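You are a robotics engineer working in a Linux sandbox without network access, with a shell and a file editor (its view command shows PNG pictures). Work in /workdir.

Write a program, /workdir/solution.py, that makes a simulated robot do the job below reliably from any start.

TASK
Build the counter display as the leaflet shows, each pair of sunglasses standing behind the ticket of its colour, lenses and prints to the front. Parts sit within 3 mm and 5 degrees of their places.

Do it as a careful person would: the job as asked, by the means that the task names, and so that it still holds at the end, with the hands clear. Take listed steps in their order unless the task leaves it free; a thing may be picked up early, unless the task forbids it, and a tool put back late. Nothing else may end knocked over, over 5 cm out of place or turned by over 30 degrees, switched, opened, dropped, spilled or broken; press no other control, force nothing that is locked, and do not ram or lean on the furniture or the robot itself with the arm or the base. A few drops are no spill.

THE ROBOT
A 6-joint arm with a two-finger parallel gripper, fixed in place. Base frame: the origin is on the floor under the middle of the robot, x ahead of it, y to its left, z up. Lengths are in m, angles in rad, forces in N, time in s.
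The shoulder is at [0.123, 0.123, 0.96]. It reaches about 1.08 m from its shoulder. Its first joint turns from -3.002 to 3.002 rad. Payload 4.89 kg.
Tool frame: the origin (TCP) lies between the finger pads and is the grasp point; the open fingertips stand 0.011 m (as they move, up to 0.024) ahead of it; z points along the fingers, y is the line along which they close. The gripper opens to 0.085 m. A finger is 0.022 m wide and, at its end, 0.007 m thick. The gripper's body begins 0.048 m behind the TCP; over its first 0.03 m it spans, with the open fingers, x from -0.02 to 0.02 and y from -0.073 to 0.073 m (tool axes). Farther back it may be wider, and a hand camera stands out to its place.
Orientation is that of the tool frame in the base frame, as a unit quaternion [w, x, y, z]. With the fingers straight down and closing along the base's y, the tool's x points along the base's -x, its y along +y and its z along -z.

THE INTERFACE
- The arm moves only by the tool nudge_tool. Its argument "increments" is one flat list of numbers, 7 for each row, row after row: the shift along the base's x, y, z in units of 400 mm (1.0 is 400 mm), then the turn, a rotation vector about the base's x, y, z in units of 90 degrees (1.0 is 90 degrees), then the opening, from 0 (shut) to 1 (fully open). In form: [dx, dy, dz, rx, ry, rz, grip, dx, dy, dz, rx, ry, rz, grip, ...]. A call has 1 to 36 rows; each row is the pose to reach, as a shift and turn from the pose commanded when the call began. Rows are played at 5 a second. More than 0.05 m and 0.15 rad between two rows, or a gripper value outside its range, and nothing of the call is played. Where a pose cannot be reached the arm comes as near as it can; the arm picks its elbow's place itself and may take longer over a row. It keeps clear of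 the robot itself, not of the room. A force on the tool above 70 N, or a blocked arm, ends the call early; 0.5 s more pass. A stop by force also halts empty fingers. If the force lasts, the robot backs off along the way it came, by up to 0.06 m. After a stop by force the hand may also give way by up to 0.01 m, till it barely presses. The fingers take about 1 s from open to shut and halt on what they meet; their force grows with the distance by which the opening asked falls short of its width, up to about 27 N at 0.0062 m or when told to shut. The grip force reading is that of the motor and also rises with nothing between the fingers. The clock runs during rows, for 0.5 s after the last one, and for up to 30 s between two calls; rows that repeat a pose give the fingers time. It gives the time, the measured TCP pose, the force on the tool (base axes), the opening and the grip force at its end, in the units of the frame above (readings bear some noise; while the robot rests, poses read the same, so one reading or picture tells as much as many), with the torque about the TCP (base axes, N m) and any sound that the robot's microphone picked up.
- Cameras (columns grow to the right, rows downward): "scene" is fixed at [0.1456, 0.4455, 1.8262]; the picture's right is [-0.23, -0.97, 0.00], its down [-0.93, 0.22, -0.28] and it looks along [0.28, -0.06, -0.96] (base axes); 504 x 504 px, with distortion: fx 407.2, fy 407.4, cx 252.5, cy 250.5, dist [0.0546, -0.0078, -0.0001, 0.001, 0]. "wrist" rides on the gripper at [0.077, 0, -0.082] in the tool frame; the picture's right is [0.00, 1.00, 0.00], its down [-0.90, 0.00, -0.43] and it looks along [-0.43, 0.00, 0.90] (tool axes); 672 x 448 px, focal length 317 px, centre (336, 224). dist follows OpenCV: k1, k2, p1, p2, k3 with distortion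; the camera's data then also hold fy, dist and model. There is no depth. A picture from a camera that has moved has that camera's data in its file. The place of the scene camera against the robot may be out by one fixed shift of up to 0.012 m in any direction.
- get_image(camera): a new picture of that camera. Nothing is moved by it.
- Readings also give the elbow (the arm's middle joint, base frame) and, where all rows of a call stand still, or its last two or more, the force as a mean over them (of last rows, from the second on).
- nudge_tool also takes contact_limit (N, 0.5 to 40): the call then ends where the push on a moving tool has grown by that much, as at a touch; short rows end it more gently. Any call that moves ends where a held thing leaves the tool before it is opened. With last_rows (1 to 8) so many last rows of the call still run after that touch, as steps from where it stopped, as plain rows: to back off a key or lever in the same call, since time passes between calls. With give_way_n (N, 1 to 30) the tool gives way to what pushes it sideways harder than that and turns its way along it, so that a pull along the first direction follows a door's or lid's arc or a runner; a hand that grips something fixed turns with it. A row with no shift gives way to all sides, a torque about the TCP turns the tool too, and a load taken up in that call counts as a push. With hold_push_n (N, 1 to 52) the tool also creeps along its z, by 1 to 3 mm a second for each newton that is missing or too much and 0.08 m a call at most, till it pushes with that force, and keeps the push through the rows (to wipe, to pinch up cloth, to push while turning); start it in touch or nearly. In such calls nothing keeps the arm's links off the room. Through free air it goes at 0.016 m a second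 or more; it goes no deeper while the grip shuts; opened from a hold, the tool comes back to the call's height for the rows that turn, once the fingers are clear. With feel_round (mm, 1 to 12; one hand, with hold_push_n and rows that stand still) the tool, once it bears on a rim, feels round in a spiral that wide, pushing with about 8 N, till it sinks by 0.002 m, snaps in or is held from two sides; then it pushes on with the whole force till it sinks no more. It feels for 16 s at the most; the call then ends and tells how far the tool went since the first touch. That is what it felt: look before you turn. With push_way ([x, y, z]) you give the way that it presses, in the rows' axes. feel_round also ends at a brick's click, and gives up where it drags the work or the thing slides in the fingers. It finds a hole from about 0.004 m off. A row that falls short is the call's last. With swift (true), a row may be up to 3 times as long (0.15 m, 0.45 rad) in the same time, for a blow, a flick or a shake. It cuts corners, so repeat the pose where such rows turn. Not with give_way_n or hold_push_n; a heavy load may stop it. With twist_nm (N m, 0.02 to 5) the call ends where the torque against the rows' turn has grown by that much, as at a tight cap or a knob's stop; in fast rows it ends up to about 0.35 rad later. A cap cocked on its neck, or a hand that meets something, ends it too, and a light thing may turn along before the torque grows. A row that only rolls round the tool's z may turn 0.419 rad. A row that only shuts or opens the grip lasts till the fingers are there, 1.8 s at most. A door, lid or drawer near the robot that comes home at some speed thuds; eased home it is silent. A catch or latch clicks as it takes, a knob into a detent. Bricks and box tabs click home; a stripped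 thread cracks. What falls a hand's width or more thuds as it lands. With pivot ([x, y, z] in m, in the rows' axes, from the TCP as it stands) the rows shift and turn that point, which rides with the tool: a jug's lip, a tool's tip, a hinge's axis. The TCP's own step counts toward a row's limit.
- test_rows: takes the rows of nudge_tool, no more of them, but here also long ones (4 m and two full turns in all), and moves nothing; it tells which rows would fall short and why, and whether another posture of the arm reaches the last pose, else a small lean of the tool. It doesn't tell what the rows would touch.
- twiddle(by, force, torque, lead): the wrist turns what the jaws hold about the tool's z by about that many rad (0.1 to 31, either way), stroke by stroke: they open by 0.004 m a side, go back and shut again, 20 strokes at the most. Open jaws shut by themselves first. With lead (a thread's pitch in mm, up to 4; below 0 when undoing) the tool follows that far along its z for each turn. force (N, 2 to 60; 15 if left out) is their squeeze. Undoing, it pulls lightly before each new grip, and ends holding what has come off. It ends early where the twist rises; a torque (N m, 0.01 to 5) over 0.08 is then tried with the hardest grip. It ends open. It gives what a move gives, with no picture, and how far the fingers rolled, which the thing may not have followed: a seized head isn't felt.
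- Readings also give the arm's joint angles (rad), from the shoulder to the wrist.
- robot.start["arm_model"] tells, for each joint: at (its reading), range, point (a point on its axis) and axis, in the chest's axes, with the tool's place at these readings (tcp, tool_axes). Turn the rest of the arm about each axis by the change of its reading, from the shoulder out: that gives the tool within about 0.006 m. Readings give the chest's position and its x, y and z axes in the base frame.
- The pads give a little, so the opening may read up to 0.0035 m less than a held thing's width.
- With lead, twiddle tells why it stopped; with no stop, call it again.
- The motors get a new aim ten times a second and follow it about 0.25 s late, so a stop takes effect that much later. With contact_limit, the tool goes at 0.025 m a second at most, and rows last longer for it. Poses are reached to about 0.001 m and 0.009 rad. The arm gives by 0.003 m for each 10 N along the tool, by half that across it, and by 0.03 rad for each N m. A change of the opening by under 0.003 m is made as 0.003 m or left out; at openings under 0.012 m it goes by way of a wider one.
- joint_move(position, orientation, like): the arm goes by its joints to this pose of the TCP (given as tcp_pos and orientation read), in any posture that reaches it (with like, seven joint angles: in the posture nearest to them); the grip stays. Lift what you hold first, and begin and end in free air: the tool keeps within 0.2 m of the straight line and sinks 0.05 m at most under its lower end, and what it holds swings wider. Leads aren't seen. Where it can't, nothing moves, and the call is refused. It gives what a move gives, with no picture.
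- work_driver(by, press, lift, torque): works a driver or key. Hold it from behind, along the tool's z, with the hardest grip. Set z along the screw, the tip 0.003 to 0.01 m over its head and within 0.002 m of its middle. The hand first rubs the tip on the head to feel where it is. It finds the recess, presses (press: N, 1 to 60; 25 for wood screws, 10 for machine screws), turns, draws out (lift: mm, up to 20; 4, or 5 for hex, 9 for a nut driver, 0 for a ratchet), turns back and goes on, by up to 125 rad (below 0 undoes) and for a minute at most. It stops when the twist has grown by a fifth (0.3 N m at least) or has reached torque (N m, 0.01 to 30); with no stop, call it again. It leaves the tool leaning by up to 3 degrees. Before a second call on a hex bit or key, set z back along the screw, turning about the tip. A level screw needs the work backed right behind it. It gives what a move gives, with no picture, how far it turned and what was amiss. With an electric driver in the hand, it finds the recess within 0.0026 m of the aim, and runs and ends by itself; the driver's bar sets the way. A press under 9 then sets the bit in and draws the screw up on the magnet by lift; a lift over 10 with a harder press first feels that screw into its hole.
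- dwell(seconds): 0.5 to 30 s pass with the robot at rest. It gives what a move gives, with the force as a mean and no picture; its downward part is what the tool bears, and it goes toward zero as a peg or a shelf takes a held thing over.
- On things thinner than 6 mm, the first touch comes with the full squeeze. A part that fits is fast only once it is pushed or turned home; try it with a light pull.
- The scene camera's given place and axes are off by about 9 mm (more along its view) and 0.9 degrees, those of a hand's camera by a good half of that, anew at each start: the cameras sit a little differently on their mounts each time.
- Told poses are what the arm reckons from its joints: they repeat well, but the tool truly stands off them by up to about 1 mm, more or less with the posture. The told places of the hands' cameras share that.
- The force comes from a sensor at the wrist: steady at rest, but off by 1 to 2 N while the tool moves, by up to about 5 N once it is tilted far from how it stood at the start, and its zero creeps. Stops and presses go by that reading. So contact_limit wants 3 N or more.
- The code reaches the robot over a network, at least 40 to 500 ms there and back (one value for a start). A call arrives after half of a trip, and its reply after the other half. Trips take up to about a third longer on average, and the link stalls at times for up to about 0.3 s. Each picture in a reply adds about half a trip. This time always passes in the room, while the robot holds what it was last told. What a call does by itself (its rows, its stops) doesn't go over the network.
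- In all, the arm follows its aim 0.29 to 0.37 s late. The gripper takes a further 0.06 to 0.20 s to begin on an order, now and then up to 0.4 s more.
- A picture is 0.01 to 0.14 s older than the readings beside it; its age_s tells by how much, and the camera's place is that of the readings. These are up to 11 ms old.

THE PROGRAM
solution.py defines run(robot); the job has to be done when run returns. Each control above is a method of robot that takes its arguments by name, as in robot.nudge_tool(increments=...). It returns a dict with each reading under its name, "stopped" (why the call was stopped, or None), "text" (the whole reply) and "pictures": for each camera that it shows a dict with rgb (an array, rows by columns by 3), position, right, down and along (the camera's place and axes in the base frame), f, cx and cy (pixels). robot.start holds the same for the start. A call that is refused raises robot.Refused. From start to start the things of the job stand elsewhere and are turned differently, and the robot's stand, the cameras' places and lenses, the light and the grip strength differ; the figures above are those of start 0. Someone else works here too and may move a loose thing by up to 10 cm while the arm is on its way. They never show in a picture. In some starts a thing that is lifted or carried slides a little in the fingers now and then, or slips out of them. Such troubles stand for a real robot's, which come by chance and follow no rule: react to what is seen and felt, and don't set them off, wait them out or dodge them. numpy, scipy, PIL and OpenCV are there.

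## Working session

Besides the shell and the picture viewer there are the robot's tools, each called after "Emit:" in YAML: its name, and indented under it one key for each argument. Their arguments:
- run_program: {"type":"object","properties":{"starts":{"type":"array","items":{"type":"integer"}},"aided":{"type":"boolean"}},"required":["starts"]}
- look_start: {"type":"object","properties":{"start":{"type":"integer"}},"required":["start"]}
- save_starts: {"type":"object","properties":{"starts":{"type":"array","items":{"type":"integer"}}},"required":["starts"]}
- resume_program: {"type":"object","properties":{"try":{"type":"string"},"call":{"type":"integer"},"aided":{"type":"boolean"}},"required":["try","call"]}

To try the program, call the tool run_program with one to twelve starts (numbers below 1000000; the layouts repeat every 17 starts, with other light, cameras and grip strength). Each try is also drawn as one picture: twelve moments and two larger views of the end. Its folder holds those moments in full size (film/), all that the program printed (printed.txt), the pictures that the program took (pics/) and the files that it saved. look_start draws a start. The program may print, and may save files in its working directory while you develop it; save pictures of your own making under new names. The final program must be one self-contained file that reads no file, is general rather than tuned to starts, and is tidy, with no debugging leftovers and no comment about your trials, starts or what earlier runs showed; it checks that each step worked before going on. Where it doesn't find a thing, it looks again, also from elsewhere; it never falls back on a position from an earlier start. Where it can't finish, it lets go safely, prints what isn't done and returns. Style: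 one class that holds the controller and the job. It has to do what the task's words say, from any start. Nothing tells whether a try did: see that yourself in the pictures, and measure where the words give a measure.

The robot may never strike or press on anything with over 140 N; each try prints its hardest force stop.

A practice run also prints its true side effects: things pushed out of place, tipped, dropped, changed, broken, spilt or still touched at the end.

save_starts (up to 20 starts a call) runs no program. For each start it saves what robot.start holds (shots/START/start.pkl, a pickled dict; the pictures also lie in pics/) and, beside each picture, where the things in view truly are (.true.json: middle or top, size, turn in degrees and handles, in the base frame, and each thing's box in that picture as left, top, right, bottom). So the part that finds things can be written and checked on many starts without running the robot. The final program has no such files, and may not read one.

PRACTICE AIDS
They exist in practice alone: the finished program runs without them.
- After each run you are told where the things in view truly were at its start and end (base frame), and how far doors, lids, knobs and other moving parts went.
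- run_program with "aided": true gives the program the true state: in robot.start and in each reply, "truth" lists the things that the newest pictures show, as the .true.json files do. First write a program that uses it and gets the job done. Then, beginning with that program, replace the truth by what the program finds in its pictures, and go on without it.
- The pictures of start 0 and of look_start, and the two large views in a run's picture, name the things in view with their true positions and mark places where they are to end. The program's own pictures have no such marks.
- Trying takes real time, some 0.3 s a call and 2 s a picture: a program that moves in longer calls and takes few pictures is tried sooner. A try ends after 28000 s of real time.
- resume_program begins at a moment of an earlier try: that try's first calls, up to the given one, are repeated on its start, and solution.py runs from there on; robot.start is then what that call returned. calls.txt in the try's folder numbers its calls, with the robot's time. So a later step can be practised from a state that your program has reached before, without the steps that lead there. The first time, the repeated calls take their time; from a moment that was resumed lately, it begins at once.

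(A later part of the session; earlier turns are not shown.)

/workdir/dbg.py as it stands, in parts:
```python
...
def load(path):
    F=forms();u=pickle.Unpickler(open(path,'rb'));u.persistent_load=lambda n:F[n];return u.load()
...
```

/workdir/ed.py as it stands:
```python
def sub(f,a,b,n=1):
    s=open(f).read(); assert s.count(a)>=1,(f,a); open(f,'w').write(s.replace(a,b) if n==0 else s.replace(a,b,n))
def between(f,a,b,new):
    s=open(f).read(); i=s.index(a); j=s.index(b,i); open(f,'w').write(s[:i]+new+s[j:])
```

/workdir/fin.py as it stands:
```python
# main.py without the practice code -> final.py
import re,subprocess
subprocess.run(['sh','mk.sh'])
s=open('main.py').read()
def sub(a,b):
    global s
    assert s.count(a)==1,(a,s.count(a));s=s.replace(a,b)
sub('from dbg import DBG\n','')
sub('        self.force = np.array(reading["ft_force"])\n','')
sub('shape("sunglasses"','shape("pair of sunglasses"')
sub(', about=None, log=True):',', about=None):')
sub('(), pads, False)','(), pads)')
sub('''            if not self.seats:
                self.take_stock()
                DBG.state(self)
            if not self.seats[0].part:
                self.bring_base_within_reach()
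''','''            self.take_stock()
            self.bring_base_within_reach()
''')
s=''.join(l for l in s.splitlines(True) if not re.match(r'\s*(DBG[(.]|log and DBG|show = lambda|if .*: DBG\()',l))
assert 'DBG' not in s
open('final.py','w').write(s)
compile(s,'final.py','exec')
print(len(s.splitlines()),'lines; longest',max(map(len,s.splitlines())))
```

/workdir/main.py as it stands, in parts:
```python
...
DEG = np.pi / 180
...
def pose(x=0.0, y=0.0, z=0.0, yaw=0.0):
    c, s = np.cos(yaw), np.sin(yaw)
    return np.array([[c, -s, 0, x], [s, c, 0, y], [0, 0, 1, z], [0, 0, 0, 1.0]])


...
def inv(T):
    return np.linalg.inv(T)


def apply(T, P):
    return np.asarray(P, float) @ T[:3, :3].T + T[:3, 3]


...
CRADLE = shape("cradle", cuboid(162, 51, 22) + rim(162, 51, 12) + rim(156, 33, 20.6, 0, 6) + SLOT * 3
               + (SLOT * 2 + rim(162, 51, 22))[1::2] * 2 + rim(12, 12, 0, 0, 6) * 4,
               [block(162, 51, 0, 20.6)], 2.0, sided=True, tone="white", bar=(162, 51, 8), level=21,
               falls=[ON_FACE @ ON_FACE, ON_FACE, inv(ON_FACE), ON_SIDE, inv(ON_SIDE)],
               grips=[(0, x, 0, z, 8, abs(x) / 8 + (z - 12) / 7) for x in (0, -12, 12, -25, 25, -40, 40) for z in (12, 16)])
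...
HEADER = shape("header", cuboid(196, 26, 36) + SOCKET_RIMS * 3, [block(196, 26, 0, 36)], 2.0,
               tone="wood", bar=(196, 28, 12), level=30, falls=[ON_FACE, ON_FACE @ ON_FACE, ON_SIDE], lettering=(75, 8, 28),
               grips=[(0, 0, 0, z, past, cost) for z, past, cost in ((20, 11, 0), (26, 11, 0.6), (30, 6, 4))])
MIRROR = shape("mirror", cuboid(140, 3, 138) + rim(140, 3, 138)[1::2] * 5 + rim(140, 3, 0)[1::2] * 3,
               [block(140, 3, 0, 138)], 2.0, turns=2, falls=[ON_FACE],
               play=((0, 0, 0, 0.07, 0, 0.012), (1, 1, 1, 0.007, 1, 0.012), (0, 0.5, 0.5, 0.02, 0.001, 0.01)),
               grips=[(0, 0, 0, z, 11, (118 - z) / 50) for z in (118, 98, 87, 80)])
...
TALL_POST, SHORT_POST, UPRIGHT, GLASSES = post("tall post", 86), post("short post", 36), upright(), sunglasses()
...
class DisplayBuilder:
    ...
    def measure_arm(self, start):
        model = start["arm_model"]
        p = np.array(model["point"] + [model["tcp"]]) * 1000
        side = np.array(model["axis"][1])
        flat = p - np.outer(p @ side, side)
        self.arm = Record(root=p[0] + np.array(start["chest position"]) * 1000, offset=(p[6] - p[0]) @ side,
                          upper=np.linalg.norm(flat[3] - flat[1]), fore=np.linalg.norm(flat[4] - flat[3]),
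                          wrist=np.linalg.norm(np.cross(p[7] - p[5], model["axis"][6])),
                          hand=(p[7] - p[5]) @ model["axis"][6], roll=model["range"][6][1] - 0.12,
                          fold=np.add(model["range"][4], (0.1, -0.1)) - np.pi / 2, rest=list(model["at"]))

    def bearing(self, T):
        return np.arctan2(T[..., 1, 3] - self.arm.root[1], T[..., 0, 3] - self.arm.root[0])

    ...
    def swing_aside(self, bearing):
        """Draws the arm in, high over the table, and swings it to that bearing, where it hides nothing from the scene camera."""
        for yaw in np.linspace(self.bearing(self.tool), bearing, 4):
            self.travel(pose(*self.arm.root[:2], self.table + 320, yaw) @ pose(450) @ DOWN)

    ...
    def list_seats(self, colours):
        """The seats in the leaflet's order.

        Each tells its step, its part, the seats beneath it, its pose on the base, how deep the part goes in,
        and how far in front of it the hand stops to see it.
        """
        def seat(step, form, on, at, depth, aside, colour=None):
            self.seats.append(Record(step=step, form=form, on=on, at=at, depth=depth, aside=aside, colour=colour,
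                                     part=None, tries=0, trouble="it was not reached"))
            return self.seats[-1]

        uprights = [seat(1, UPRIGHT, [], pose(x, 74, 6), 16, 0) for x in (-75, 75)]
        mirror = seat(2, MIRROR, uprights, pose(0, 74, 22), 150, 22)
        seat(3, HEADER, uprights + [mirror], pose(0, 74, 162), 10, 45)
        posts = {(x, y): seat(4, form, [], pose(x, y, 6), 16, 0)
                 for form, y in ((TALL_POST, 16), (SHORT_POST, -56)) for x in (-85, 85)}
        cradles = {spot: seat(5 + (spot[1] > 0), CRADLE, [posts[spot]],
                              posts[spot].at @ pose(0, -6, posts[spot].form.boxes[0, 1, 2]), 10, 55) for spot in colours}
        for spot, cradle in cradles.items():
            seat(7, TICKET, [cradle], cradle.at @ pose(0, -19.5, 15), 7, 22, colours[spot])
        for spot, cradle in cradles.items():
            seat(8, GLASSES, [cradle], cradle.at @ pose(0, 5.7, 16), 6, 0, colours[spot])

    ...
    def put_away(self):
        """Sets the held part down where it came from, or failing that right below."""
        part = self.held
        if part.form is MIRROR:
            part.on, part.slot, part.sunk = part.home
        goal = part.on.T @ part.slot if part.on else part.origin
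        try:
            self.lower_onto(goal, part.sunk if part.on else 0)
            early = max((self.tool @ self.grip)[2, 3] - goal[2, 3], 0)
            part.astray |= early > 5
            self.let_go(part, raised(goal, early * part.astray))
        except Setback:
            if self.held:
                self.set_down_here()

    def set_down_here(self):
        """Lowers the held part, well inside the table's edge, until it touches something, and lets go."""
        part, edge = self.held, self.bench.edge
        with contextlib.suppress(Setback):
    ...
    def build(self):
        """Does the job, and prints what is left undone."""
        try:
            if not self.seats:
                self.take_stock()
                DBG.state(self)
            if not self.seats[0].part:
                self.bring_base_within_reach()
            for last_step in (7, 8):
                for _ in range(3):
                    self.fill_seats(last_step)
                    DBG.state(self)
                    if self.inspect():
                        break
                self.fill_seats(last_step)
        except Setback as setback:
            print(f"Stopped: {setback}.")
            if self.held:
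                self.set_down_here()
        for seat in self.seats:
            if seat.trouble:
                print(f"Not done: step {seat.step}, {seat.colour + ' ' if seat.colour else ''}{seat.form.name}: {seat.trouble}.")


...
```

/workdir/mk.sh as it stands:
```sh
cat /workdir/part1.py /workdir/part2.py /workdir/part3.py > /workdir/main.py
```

View /workdir/v/a.png

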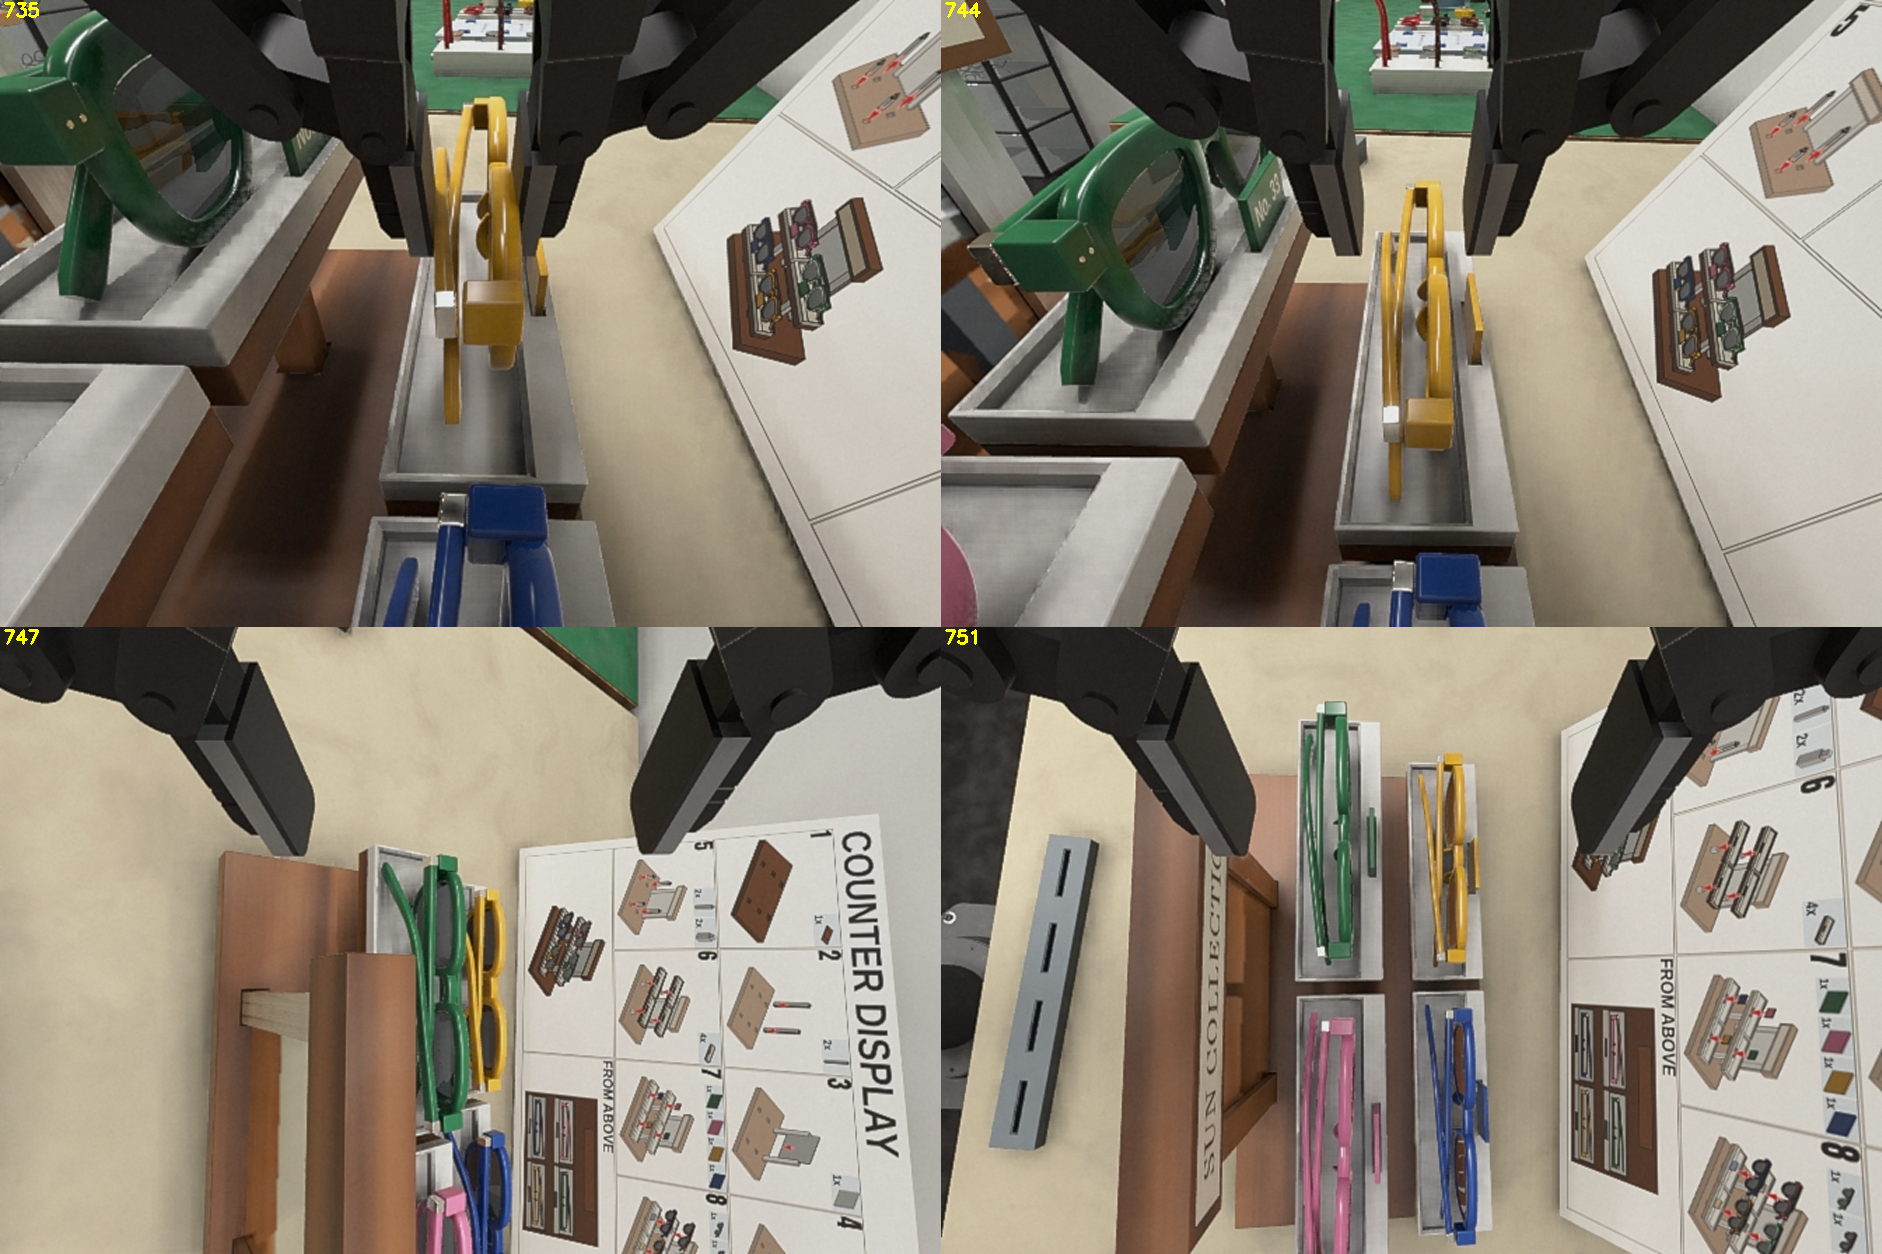

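View /workdir/runs/088_start232/film.png

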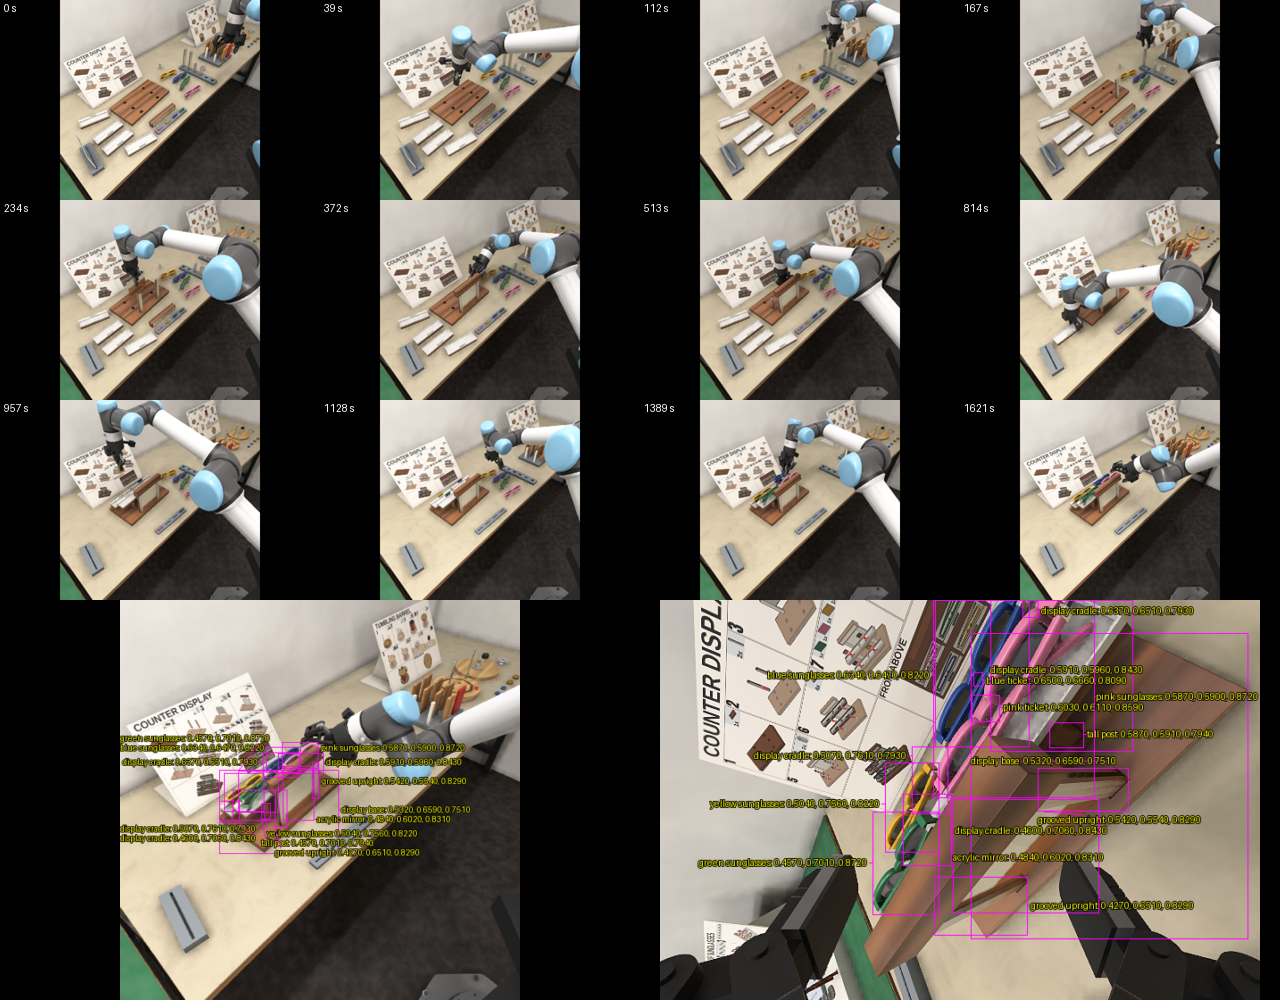

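```bash
cd /workdir
cat > e.py <<'E'
from ed import sub
sub('part3.py','seat(1, UPRIGHT,','seat(2, UPRIGHT,')
sub('part3.py','seat(2, MIRROR,','seat(3, MIRROR,')
sub('part3.py','seat(3, HEADER,','seat(4, HEADER,')
sub('part3.py','(x, y): seat(4, form,','(x, y): seat(5, form,')
sub('part3.py','''        cradles = {spot: seat(5 + (spot[1] > 0), CRADLE, [posts[spot]],
                              posts[spot].at @ pose(0, -6, posts[spot].form.boxes[0, 1, 2]), 10, 55) for spot in colours}
''','''        cradles = {spot: seat(6, CRADLE, [posts[spot]], posts[spot].at @ pose(0, -6, posts[spot].form.boxes[0, 1, 2]), 10, 55)
                   for spot in colours}
''')
sub('part3.py','''        """Does the job, and prints what is left undone."""''','''        """Does the job, draws the hand clear, and prints what is left undone."""''')
sub('part3.py','''                self.set_down_here()
        for seat in self.seats:
''','''                self.set_down_here()
        with contextlib.suppress(Setback):
            self.swing_aside(self.bearing(self.tool))
        for seat in self.seats:
''')
E
python3 e.py; sh mk.sh; python3 fin.py && python3 lint.py; diff safe_087.py final.py; grep -n "\.step" final.py
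python3 - <<'E'
import cv2,numpy as np,glob,json
from main import *
# the picture that shows the yellow ticket of start 232 most squarely while it stands in its slot, before the sunglasses
d='runs/088_start232/pics/'
T=pose(532,659,740,140*DEG)@pose(85,-81.5,69)
out=[]
for f in sorted(glob.glob(d+'*_wrist.json')):
    n=int(f.split('/')[-1][:3]);j=json.load(open(f));j=j.get('camera',j) if isinstance(j.get('camera',0),dict) else j
    if n<470: continue
    R=np.array([j[k] for k in('right','down','along')]);p=np.array(j['position'])*1000
    C=R@(T[:3,3]-p);uv=C[:2]/C[2]*j['f']+(j['cx'],j['cy']);l=apply(inv(T),p)
    if C[2]>30 and 30<uv[0]<640 and 30<uv[1]<420:
        im=cv2.imread(f[:-4]+'png');u,v=uv.astype(int);r=int(32*j['f']/C[2])
        q=cv2.getRectSubPix(im,(2*r,2*r),(float(u),float(v)))
        out.append((l[1]/np.linalg.norm(l),n,cv2.resize(q[::-1,::-1],(240,240),interpolation=cv2.INTER_CUBIC)))
out.sort(key=lambda o:o[0]);ims=[]
for s,n,q in out[:6]+out[-6:]:
    q=np.ascontiguousarray(np.clip(q*1.3,0,255).astype(np.uint8));cv2.putText(q,'%d %s %.2f'%(n,'front' if s<0 else 'back',abs(s)),(3,16),0,.55,(0,0,255),2);ims.append(q)
cv2.imwrite('v/a.png',np.vstack([np.hstack(ims[:6]),np.hstack(ims[6:])]))
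E
```

```text
2138 lines; longest 132
never called run
never called __init__
fields never read {'eps', 'maxiter'} set()
1155,1158c1155,1158
<         uprights = [seat(1, UPRIGHT, [], pose(x, 74, 6), 16, 0) for x in (-75, 75)]
<         mirror = seat(2, MIRROR, uprights, pose(0, 74, 22), 150, 22)
<         seat(3, HEADER, uprights + [mirror], pose(0, 74, 162), 10, 45)
<         posts = {(x, y): seat(4, form, [], pose(x, y, 6), 16, 0)
---
>         uprights = [seat(2, UPRIGHT, [], pose(x, 74, 6), 16, 0) for x in (-75, 75)]
>         mirror = seat(3, MIRROR, uprights, pose(0, 74, 22), 150, 22)
>         seat(4, HEADER, uprights + [mirror], pose(0, 74, 162), 10, 45)
>         posts = {(x, y): seat(5, form, [], pose(x, y, 6), 16, 0)
1160,1161c1160,1161
<         cradles = {spot: seat(5 + (spot[1] > 0), CRADLE, [posts[spot]],
<                               posts[spot].at @ pose(0, -6, posts[spot].form.boxes[0, 1, 2]), 10, 55) for spot in colours}
---
>         cradles = {spot: seat(6, CRADLE, [posts[spot]], posts[spot].at @ pose(0, -6, posts[spot].form.boxes[0, 1, 2]), 10, 55)
>                    for spot in colours}
2116c2116
<         """Does the job, and prints what is left undone."""
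---
>         """Does the job, draws the hand clear, and prints what is left undone."""
2129a2130,2131
>         with contextlib.suppress(Setback):
>             self.swing_aside(self.bearing(self.tool))
2100:            waiting = [seat for seat in self.seats if seat.step <= last_step and not seat.part and seat.tries < 10
2110:                print(f"Setback in step {seat.step}: {setback}.")
2134:                print(f"Not done: step {seat.step}, {seat.colour + ' ' if seat.colour else ''}{seat.form.name}: {seat.trouble}.")
```

View /workdir/v/a.png

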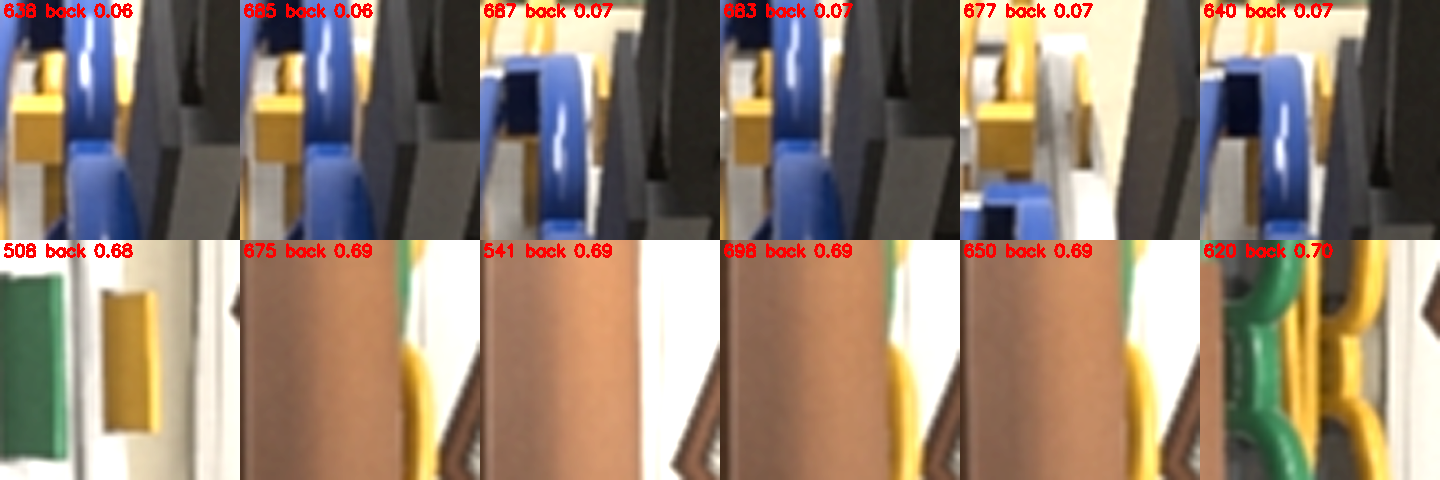

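```bash
cd /workdir; cp final.py solution.py; ls resume.txt 2>&1
```

```text
ls: cannot access 'resume.txt': No such file or directory
```

Emit:
run_program:
  starts: [233,234,235,236,237,238,239,240,241,242]
  aided: false

```text
start 233: the program ran to its end; ended at 1272 s after 585 calls; force stops 0; side effects: none; picture: runs/089_start233/film.png
truly, at the start (base frame, m): display base middle [0.437, 0.607, 0.751], turned -47.0 degrees; short post middle [0.763, 0.182, 0.763], turned -108.0 degrees; display cradle middle [0.051, 0.692, 0.751], turned -52.0 degrees; blue ticket middle [0.278, 0.445, 0.757], turned -43.0 degrees; blue sunglasses middle [0.597, 0.369, 0.764], turned -22.0 degrees; short post middle [0.444, 0.393, 0.763], turned -118.0 degrees; display cradle middle [0.129, 0.742, 0.751], turned -49.0 degrees; yellow ticket middle [0.234, 0.486, 0.757], turned -43.0 degrees; yellow sunglasses middle [0.704, 0.435, 0.764], turned -23.0 degrees; tall post middle [0.665, 0.219, 0.794], turned -46.0 degrees; display cradle middle [0.193, 0.787, 0.751], turned -45.0 degrees; pink ticket middle [0.19, 0.527, 0.757], turned -43.0 degrees; pink sunglasses middle [0.399, 0.307, 0.764], turned 93.0 degrees; tall post middle [0.701, 0.254, 0.794], turned -46.0 degrees; display cradle middle [0.276, 0.844, 0.751], turned 115.0 degrees; green ticket middle [0.322, 0.405, 0.757], turned -43.0 degrees
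truly, at the end (base frame, m): display base middle [0.437, 0.607, 0.751], turned -47.0 degrees; display cradle middle [0.503, 0.552, 0.843], turned -47.0 degrees; blue ticket middle [0.319, 0.614, 0.809], turned -47.0 degrees; blue sunglasses middle [0.338, 0.632, 0.822], turned -49.0 degrees; display cradle middle [0.333, 0.628, 0.793], turned -47.0 degrees; yellow ticket middle [0.435, 0.49, 0.809], turned -47.0 degrees; yellow sunglasses middle [0.454, 0.508, 0.822], turned -47.0 degrees; tall post middle [0.39, 0.68, 0.794], turned -47.0 degrees; display cradle middle [0.386, 0.677, 0.843], turned -47.0 degrees; pink ticket middle [0.372, 0.663, 0.859], turned -47.0 degrees; pink sunglasses middle [0.39, 0.681, 0.872], turned -48.0 degrees; tall post middle [0.507, 0.556, 0.794], turned 43.0 degrees; display cradle middle [0.449, 0.503, 0.793], turned -47.0 degrees; green ticket middle [0.488, 0.539, 0.859], turned -47.0 degrees; green sunglasses middle [0.507, 0.555, 0.872], turned -47.0 degrees; grooved upright middle [0.44, 0.713, 0.829], turned 133.0 degrees
Setback in step 8: the pair of sunglasses does not sit right.

start 234: the program ran to its end; ended at 1434 s after 582 calls; force stops 0; side effects: none; picture: runs/089_start234/film.png
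truly, at the start (base frame, m): display base middle [0.477, 0.572, 0.751], turned -48.0 degrees; short post middle [0.739, 0.068, 0.763], turned 55.0 degrees; display cradle middle [0.083, 0.643, 0.751], turned 117.0 degrees; blue ticket middle [0.298, 0.389, 0.757], turned -42.0 degrees; blue sunglasses middle [0.621, 0.315, 0.764], turned -43.0 degrees; short post middle [0.564, 0.157, 0.763], turned -75.0 degrees; display cradle middle [0.167, 0.69, 0.751], turned -45.0 degrees; yellow ticket middle [0.254, 0.429, 0.757], turned -42.0 degrees; yellow sunglasses middle [0.672, 0.397, 0.764], turned -85.0 degrees; tall post middle [0.742, 0.208, 0.794], turned -37.0 degrees; display cradle middle [0.232, 0.772, 0.751], turned -28.0 degrees; pink ticket middle [0.209, 0.469, 0.757], turned -42.0 degrees; pink sunglasses middle [0.511, 0.242, 0.764], turned -13.0 degrees; tall post middle [0.772, 0.248, 0.794], turned -37.0 degrees; display cradle middle [0.395, 0.892, 0.751], turned 12.0 degrees; green ticket middle [0.343, 0.348, 0.757], turned -42.0 degrees
truly, at the end (base frame, m): display base middle [0.477, 0.572, 0.751], turned -48.0 degrees; display cradle middle [0.489, 0.468, 0.793], turned -48.0 degrees; blue ticket middle [0.359, 0.581, 0.809], turned -48.0 degrees; blue sunglasses middle [0.38, 0.598, 0.822], turned -47.0 degrees; display cradle middle [0.374, 0.594, 0.793], turned -48.0 degrees; yellow ticket middle [0.475, 0.454, 0.809], turned -48.0 degrees; yellow sunglasses middle [0.493, 0.473, 0.822], turned -48.0 degrees; tall post middle [0.432, 0.645, 0.794], turned -48.0 degrees; display cradle middle [0.542, 0.517, 0.843], turned -48.0 degrees; pink ticket middle [0.413, 0.629, 0.859], turned -48.0 degrees; pink sunglasses middle [0.432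, 0.646, 0.872], turned -49.0 degrees; tall post middle [0.547, 0.52, 0.794], turned 42.0 degrees; display cradle middle [0.427, 0.642, 0.843], turned -48.0 degrees; green ticket middle [0.528, 0.504, 0.859], turned -48.0 degrees; green sunglasses middle [0.547, 0.521, 0.872], turned -47.0 degrees; grooved upright middle [0.481, 0.677, 0.829], turned 132.0 degrees

start 235: the program ran to its end; ended at 1248 s after 610 calls; force stops 0; side effects: none; picture: runs/089_start235/film.png
truly, at the start (base frame, m): display base middle [0.531, 0.53, 0.751], turned -46.0 degrees; short post middle [0.527, 0.288, 0.763], turned -130.0 degrees; display cradle middle [0.173, 0.561, 0.751], turned -37.0 degrees; blue ticket middle [0.371, 0.369, 0.757], turned -38.0 degrees; blue sunglasses middle [0.696, 0.298, 0.764], turned -26.0 degrees; short post middle [0.868, 0.197, 0.763], turned -109.0 degrees; display cradle middle [0.237, 0.634, 0.751], turned -47.0 degrees; yellow ticket middle [0.324, 0.407, 0.757], turned -38.0 degrees; yellow sunglasses middle [0.822, 0.434, 0.764], turned -73.0 degrees; tall post middle [0.754, 0.165, 0.794], turned -44.0 degrees; display cradle middle [0.297, 0.731, 0.751], turned -53.0 degrees; pink ticket middle [0.277, 0.444, 0.757], turned -38.0 degrees; pink sunglasses middle [0.569, 0.142, 0.764], turned -63.0 degrees; tall post middle [0.789, 0.201, 0.794], turned -44.0 degrees; display cradle middle [0.312, 0.832, 0.751], turned 138.0 degrees; green ticket middle [0.418, 0.332, 0.757], turned -38.0 degrees
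truly, at the end (base frame, m): display base middle [0.531, 0.53, 0.751], turned -46.0 degrees; display cradle middle [0.546, 0.427, 0.793], turned -45.0 degrees; blue ticket middle [0.414, 0.534, 0.809], turned -46.0 degrees; blue sunglasses middle [0.432, 0.552, 0.822], turned -47.0 degrees; display cradle middle [0.428, 0.548, 0.793], turned -46.0 degrees; yellow ticket middle [0.532, 0.413, 0.809], turned -46.0 degrees; yellow sunglasses middle [0.551, 0.431, 0.822], turned -47.0 degrees; tall post middle [0.483, 0.602, 0.794], turned -46.0 degrees; display cradle middle [0.598, 0.477, 0.843], turned -46.0 degrees; pink ticket middle [0.465, 0.584, 0.859], turned -45.0 degrees; pink sunglasses middle [0.484, 0.601, 0.872], turned -46.0 degrees; tall post middle [0.602, 0.481, 0.794], turned 44.0 degrees; display cradle middle [0.479, 0.598, 0.843], turned -46.0 degrees; green ticket middle [0.583, 0.463, 0.859], turned -46.0 degrees; green sunglasses middle [0.602, 0.48, 0.872], turned -46.0 degrees; grooved upright middle [0.531, 0.635, 0.829], turned 134.0 degrees
Setback in step 6: the cradle is no longer where it was.

start 236: the program ran to its end; ended at 1157 s after 569 calls; force stops 0; side effects: none; picture: runs/089_start236/film.png
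truly, at the start (base frame, m): display base middle [0.45, 0.611, 0.751], turned -46.0 degrees; short post middle [0.822, 0.219, 0.763], turned -115.0 degrees; display cradle middle [0.081, 0.673, 0.751], turned -43.0 degrees; blue ticket middle [0.3, 0.418, 0.757], turned -48.0 degrees; blue sunglasses middle [0.577, 0.363, 0.764], turned -41.0 degrees; short post middle [0.483, 0.387, 0.763], turned -14.0 degrees; display cradle middle [0.128, 0.738, 0.751], turned -44.0 degrees; yellow ticket middle [0.26, 0.463, 0.757], turned -48.0 degrees; yellow sunglasses middle [0.676, 0.391, 0.764], turned -53.0 degrees; tall post middle [0.687, 0.229, 0.794], turned -47.0 degrees; display cradle middle [0.203, 0.784, 0.751], turned -52.0 degrees; pink ticket middle [0.22, 0.508, 0.757], turned -48.0 degrees; pink sunglasses middle [0.528, 0.238, 0.764], turned -37.0 degrees; tall post middle [0.723, 0.263, 0.794], turned -47.0 degrees; display cradle middle [0.322, 0.974, 0.751], turned -133.0 degrees; green ticket middle [0.34, 0.374, 0.757], turned -48.0 degrees
truly, at the end (base frame, m): display base middle [0.45, 0.611, 0.751], turned -46.0 degrees; display cradle middle [0.347, 0.629, 0.793], turned -46.0 degrees; blue ticket middle [0.333, 0.616, 0.809], turned -46.0 degrees; blue sunglasses middle [0.351, 0.634, 0.822], turned -48.0 degrees; display cradle middle [0.465, 0.508, 0.793], turned -46.0 degrees; yellow ticket middle [0.451, 0.494, 0.809], turned -46.0 degrees; yellow sunglasses middle [0.469, 0.513, 0.822], turned -48.0 degrees; tall post middle [0.403, 0.683, 0.794], turned -46.0 degrees; display cradle middle [0.399, 0.679, 0.843], turned -46.0 degrees; pink ticket middle [0.385, 0.665, 0.859], turned -46.0 degrees; pink sunglasses middle [0.403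, 0.685, 0.872], turned -47.0 degrees; tall post middle [0.521, 0.561, 0.794], turned 44.0 degrees; display cradle middle [0.517, 0.558, 0.843], turned -46.0 degrees; green ticket middle [0.503, 0.544, 0.859], turned -46.0 degrees; green sunglasses middle [0.521, 0.562, 0.872], turned -45.0 degrees; grooved upright middle [0.451, 0.717, 0.829], turned 134.0 degrees

start 237: the program ran to its end; ended at 1276 s after 618 calls; force stops 0; side effects: none; picture: runs/089_start237/film.png
truly, at the start (base frame, m): display base middle [0.599, 0.517, 0.751], turned -43.0 degrees; short post middle [0.571, 0.264, 0.763], turned 147.0 degrees; display cradle middle [0.177, 0.605, 0.751], turned -56.0 degrees; blue ticket middle [0.446, 0.334, 0.757], turned -42.0 degrees; blue sunglasses middle [0.782, 0.287, 0.764], turned -32.0 degrees; short post middle [0.96, 0.367, 0.763], turned 149.0 degrees; display cradle middle [0.284, 0.625, 0.751], turned -39.0 degrees; yellow ticket middle [0.401, 0.374, 0.757], turned -42.0 degrees; yellow sunglasses middle [0.879, 0.436, 0.764], turned -51.0 degrees; tall post middle [0.894, 0.21, 0.794], turned -42.0 degrees; display cradle middle [0.341, 0.713, 0.751], turned -37.0 degrees; pink ticket middle [0.357, 0.414, 0.757], turned -42.0 degrees; pink sunglasses middle [0.614, 0.149, 0.764], turned -52.0 degrees; tall post middle [0.927, 0.247, 0.794], turned -42.0 degrees; display cradle middle [0.458, 0.778, 0.751], turned 124.0 degrees; green ticket middle [0.491, 0.294, 0.757], turned -42.0 degrees
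truly, at the end (base frame, m): display base middle [0.599, 0.517, 0.751], turned -43.0 degrees; display cradle middle [0.668, 0.466, 0.843], turned -43.0 degrees; blue ticket middle [0.481, 0.516, 0.809], turned -43.0 degrees; blue sunglasses middle [0.498, 0.534, 0.822], turned -44.0 degrees; display cradle middle [0.494, 0.53, 0.793], turned -43.0 degrees; yellow ticket middle [0.606, 0.4, 0.809], turned -43.0 degrees; yellow sunglasses middle [0.622, 0.419, 0.822], turned -45.0 degrees; tall post middle [0.548, 0.586, 0.794], turned -43.0 degrees; display cradle middle [0.619, 0.414, 0.793], turned -43.0 degrees; pink ticket middle [0.532, 0.568, 0.859], turned -43.0 degrees; pink sunglasses middle [0.55, 0.586, 0.872], turned -44.0 degrees; tall post middle [0.672, 0.471, 0.794], turned 47.0 degrees; display cradle middle [0.545, 0.582, 0.843], turned -43.0 degrees; green ticket middle [0.654, 0.452, 0.858], turned -43.0 degrees; green sunglasses middle [0.671, 0.47, 0.872], turned -43.0 degrees; grooved upright middle [0.595, 0.622, 0.829], turned -44.0 degrees
Setback in step 7: the ticket left the fingers.
Setback in step 7: the ticket left the fingers.

start 238: the program ran to its end; ended at 1344 s after 661 calls; force stops 0; side effects: none; picture: runs/089_start238/film.png
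truly, at the start (base frame, m): display base middle [0.502, 0.635, 0.751], turned -46.0 degrees; short post middle [0.904, 0.444, 0.763], turned 64.0 degrees; display cradle middle [0.144, 0.652, 0.751], turned 128.0 degrees; blue ticket middle [0.368, 0.41, 0.757], turned -52.0 degrees; blue sunglasses middle [0.699, 0.359, 0.764], turned -47.0 degrees; short post middle [0.495, 0.35, 0.763], turned 111.0 degrees; display cradle middle [0.191, 0.722, 0.751], turned -44.0 degrees; yellow ticket middle [0.331, 0.457, 0.757], turned -52.0 degrees; yellow sunglasses middle [0.725, 0.447, 0.764], turned -24.0 degrees; tall post middle [0.77, 0.206, 0.794], turned -39.0 degrees; display cradle middle [0.264, 0.787, 0.751], turned -45.0 degrees; pink ticket middle [0.294, 0.504, 0.757], turned -52.0 degrees; pink sunglasses middle [0.595, 0.216, 0.764], turned 106.0 degrees; tall post middle [0.802, 0.244, 0.794], turned -39.0 degrees; display cradle middle [0.377, 0.88, 0.751], turned 63.0 degrees; green ticket middle [0.405, 0.363, 0.757], turned -52.0 degrees
truly, at the end (base frame, m): display base middle [0.502, 0.635, 0.751], turned -45.0 degrees; display cradle middle [0.399, 0.653, 0.793], turned -46.0 degrees; blue ticket middle [0.385, 0.639, 0.809], turned -46.0 degrees; blue sunglasses middle [0.403, 0.657, 0.822], turned -47.0 degrees; display cradle middle [0.518, 0.532, 0.793], turned -46.0 degrees; yellow ticket middle [0.504, 0.518, 0.809], turned -46.0 degrees; yellow sunglasses middle [0.522, 0.536, 0.822], turned -46.0 degrees; tall post middle [0.454, 0.707, 0.794], turned -46.0 degrees; display cradle middle [0.569, 0.583, 0.843], turned -45.0 degrees; pink ticket middle [0.436, 0.69, 0.859], turned -46.0 degrees; pink sunglasses middle [0.454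, 0.709, 0.872], turned -46.0 degrees; tall post middle [0.573, 0.586, 0.794], turned 45.0 degrees; display cradle middle [0.45, 0.703, 0.843], turned -46.0 degrees; green ticket middle [0.555, 0.569, 0.859], turned -45.0 degrees; green sunglasses middle [0.573, 0.587, 0.872], turned -46.0 degrees; grooved upright middle [0.502, 0.741, 0.829], turned 134.0 degrees
Setback in step 6: the cradle left the fingers.
Setback in step 7: the ticket left the fingers.
Setback in step 8: the pair of sunglasses does not sit right.
Setback in step 8: the pair of sunglasses does not sit right.

start 239: the program ran to its end; ended at 1233 s after 591 calls; force stops 0; side effects: none; picture: runs/089_start239/film.png
truly, at the start (base frame, m): display base middle [0.661, 0.541, 0.751], turned -48.0 degrees; short post middle [0.916, 0.009, 0.763], turned -103.0 degrees; display cradle middle [0.294, 0.584, 0.751], turned 142.0 degrees; blue ticket middle [0.557, 0.323, 0.757], turned -38.0 degrees; blue sunglasses middle [0.861, 0.281, 0.764], turned -44.0 degrees; short post middle [0.83, 0.162, 0.763], turned -104.0 degrees; display cradle middle [0.349, 0.692, 0.751], turned -41.0 degrees; yellow ticket middle [0.51, 0.36, 0.757], turned -38.0 degrees; yellow sunglasses middle [0.944, 0.339, 0.764], turned -15.0 degrees; tall post middle [0.897, 0.12, 0.794], turned -42.0 degrees; display cradle middle [0.462, 0.748, 0.751], turned -55.0 degrees; pink ticket middle [0.463, 0.397, 0.757], turned -38.0 degrees; pink sunglasses middle [0.677, 0.16, 0.764], turned -47.0 degrees; tall post middle [0.93, 0.157, 0.794], turned -42.0 degrees; display cradle middle [0.478, 0.928, 0.751], turned -32.0 degrees; green ticket middle [0.604, 0.286, 0.757], turned -38.0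 degrees
truly, at the end (base frame, m): display base middle [0.64, 0.523, 0.751], turned -48.0 degrees; display cradle middle [0.65, 0.419, 0.793], turned -48.0 degrees; blue ticket middle [0.523, 0.532, 0.809], turned -48.0 degrees; blue sunglasses middle [0.541, 0.55, 0.822], turned -50.0 degrees; display cradle middle [0.59, 0.593, 0.843], turned -48.0 degrees; yellow ticket middle [0.636, 0.406, 0.809], turned -48.0 degrees; yellow sunglasses middle [0.655, 0.423, 0.822], turned -50.0 degrees; tall post middle [0.595, 0.597, 0.794], turned -48.0 degrees; display cradle middle [0.537, 0.545, 0.793], turned -48.0 degrees; pink ticket middle [0.575, 0.58, 0.859], turned -48.0 degrees; pink sunglasses middle [0.594, 0.597, 0.872], turned -50.0 degrees; tall post middle [0.708, 0.47, 0.794], turned 42.0 degrees; display cradle middle [0.704, 0.467, 0.843], turned -48.0 degrees; green ticket middle [0.689, 0.454, 0.859], turned -48.0 degrees; green sunglasses middle [0.708, 0.47, 0.872], turned -48.0 degrees; grooved upright middle [0.645, 0.628, 0.829], turned -48.0 degrees

start 240: the program ran to its end; ended at 1345 s after 604 calls; force stops 0; side effects: none; picture: runs/089_start240/film.png
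truly, at the start (base frame, m): display base middle [0.573, 0.646, 0.751], turned -40.0 degrees; short post middle [0.87, 0.245, 0.763], turned -169.0 degrees; display cradle middle [0.149, 0.735, 0.751], turned -44.0 degrees; blue ticket middle [0.396, 0.455, 0.757], turned -38.0 degrees; blue sunglasses middle [0.737, 0.419, 0.764], turned -48.0 degrees; short post middle [0.823, 0.164, 0.763], turned -64.0 degrees; display cradle middle [0.26, 0.738, 0.751], turned -38.0 degrees; yellow ticket middle [0.348, 0.491, 0.757], turned -38.0 degrees; yellow sunglasses middle [0.824, 0.503, 0.764], turned -51.0 degrees; tall post middle [0.768, 0.272, 0.794], turned -44.0 degrees; display cradle middle [0.33, 0.826, 0.751], turned -63.0 degrees; pink ticket middle [0.301, 0.528, 0.757], turned -38.0 degrees; pink sunglasses middle [0.577, 0.272, 0.764], turned -75.0 degrees; tall post middle [0.803, 0.308, 0.794], turned -44.0 degrees; display cradle middle [0.428, 0.945, 0.751], turned 35.0 degrees; green ticket middle [0.443, 0.418, 0.757], turned -38.0 degrees
truly, at the end (base frame, m): display base middle [0.545, 0.613, 0.751], turned -40.0 degrees; display cradle middle [0.571, 0.511, 0.793], turned -40.0 degrees; blue ticket middle [0.428, 0.604, 0.809], turned -40.0 degrees; blue sunglasses middle [0.444, 0.625, 0.822], turned -41.0 degrees; display cradle middle [0.617, 0.566, 0.843], turned -40.0 degrees; yellow ticket middle [0.558, 0.496, 0.809], turned -39.0 degrees; yellow sunglasses middle [0.575, 0.516, 0.822], turned -41.0 degrees; tall post middle [0.49, 0.679, 0.794], turned -39.0 degrees; display cradle middle [0.44, 0.619, 0.793], turned -39.0 degrees; pink ticket middle [0.473, 0.66, 0.859], turned -39.0 degrees; pink sunglasses middle [0.49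, 0.68, 0.872], turned -42.0 degrees; tall post middle [0.621, 0.57, 0.794], turned 50.0 degrees; display cradle middle [0.486, 0.675, 0.843], turned -39.0 degrees; green ticket middle [0.605, 0.551, 0.859], turned -40.0 degrees; green sunglasses middle [0.621, 0.57, 0.872], turned -39.0 degrees; grooved upright middle [0.535, 0.717, 0.829], turned 140.0 degrees
Setback in step 5: the tall post left the fingers.
Setback in step 7: the ticket left the fingers.

start 241: the program ran to its end; ended at 1346 s after 563 calls; force stops 0; side effects: none; picture: runs/089_start241/film.png
truly, at the start (base frame, m): display base middle [0.568, 0.59, 0.751], turned -46.0 degrees; short post middle [0.546, 0.404, 0.763], turned -129.0 degrees; display cradle middle [0.217, 0.665, 0.751], turned -38.0 degrees; blue ticket middle [0.41, 0.414, 0.757], turned -44.0 degrees; blue sunglasses middle [0.769, 0.342, 0.764], turned -50.0 degrees; short post middle [0.962, 0.45, 0.763], turned 154.0 degrees; display cradle middle [0.282, 0.722, 0.751], turned -50.0 degrees; yellow ticket middle [0.367, 0.455, 0.757], turned -44.0 degrees; yellow sunglasses middle [0.816, 0.422, 0.764], turned -48.0 degrees; tall post middle [0.784, 0.189, 0.794], turned -44.0 degrees; display cradle middle [0.341, 0.785, 0.751], turned -43.0 degrees; pink ticket middle [0.323, 0.497, 0.757], turned -44.0 degrees; pink sunglasses middle [0.627, 0.241, 0.764], turned -8.0 degrees; tall post middle [0.819, 0.225, 0.794], turned -44.0 degrees; display cradle middle [0.455, 0.868, 0.751], turned -147.0 degrees; green ticket middle [0.454, 0.373, 0.757], turned -44.0 degrees
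truly, at the end (base frame, m): display base middle [0.568, 0.59, 0.751], turned -46.0 degrees; display cradle middle [0.583, 0.486, 0.793], turned -46.0 degrees; blue ticket middle [0.45, 0.594, 0.809], turned -45.0 degrees; blue sunglasses middle [0.469, 0.613, 0.822], turned -47.0 degrees; display cradle middle [0.516, 0.657, 0.843], turned -46.0 degrees; yellow ticket middle [0.569, 0.473, 0.809], turned -46.0 degrees; yellow sunglasses middle [0.587, 0.49, 0.822], turned -47.0 degrees; tall post middle [0.52, 0.662, 0.794], turned -46.0 degrees; display cradle middle [0.464, 0.608, 0.793], turned -45.0 degrees; pink ticket middle [0.502, 0.644, 0.859], turned -46.0 degrees; pink sunglasses middle [0.521, 0.662, 0.872], turned -47.0 degrees; tall post middle [0.639, 0.541, 0.794], turned 44.0 degrees; display cradle middle [0.635, 0.537, 0.843], turned -45.0 degrees; green ticket middle [0.621, 0.523, 0.859], turned -45.0 degrees; green sunglasses middle [0.639, 0.541, 0.872], turned -46.0 degrees; grooved upright middle [0.568, 0.695, 0.829], turned 134.0 degrees
Setback in step 6: the cradle is no longer where it was.

start 242: the program ran to its end; ended at 1333 s after 608 calls; force stops 0; side effects: none; picture: runs/089_start242/film.png
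truly, at the start (base frame, m): display base middle [0.668, 0.539, 0.751], turned -47.0 degrees; short post middle [0.665, 0.276, 0.763], turned -137.0 degrees; display cradle middle [0.26, 0.683, 0.751], turned 141.0 degrees; blue ticket middle [0.508, 0.39, 0.757], turned -38.0 degrees; blue sunglasses middle [0.835, 0.301, 0.764], turned -45.0 degrees; short post middle [0.898, 0.465, 0.763], turned -3.0 degrees; display cradle middle [0.358, 0.555, 0.751], turned 60.0 degrees; yellow ticket middle [0.461, 0.428, 0.757], turned -38.0 degrees; yellow sunglasses middle [0.868, 0.343, 0.764], turned -47.0 degrees; tall post middle [0.926, 0.152, 0.794], turned -30.0 degrees; display cradle middle [0.392, 0.712, 0.751], turned -44.0 degrees; pink ticket middle [0.414, 0.465, 0.757], turned -38.0 degrees; pink sunglasses middle [0.633, 0.232, 0.764], turned -42.0 degrees; tall post middle [0.951, 0.195, 0.794], turned -30.0 degrees; display cradle middle [0.472, 0.815, 0.751], turned 30.0 degrees; green ticket middle [0.555, 0.353, 0.757], turned -38.0 degrees
truly, at the end (base frame, m): display base middle [0.645, 0.517, 0.751], turned -47.0 degrees; display cradle middle [0.542, 0.538, 0.793], turned -47.0 degrees; blue ticket middle [0.528, 0.525, 0.809], turned -47.0 degrees; blue sunglasses middle [0.546, 0.544, 0.822], turned -48.0 degrees; display cradle middle [0.658, 0.414, 0.793], turned -47.0 degrees; yellow ticket middle [0.644, 0.4, 0.809], turned -47.0 degrees; yellow sunglasses middle [0.662, 0.418, 0.822], turned -49.0 degrees; tall post middle [0.599, 0.591, 0.794], turned -47.0 degrees; display cradle middle [0.71, 0.462, 0.843], turned -47.0 degrees; pink ticket middle [0.581, 0.574, 0.859], turned -47.0 degrees; pink sunglasses middle [0.599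, 0.592, 0.872], turned -49.0 degrees; tall post middle [0.715, 0.466, 0.794], turned 43.0 degrees; display cradle middle [0.595, 0.587, 0.843], turned -47.0 degrees; green ticket middle [0.696, 0.449, 0.859], turned -46.0 degrees; green sunglasses middle [0.714, 0.467, 0.872], turned -47.0 degrees; grooved upright middle [0.648, 0.623, 0.829], turned -47.0 degrees
```

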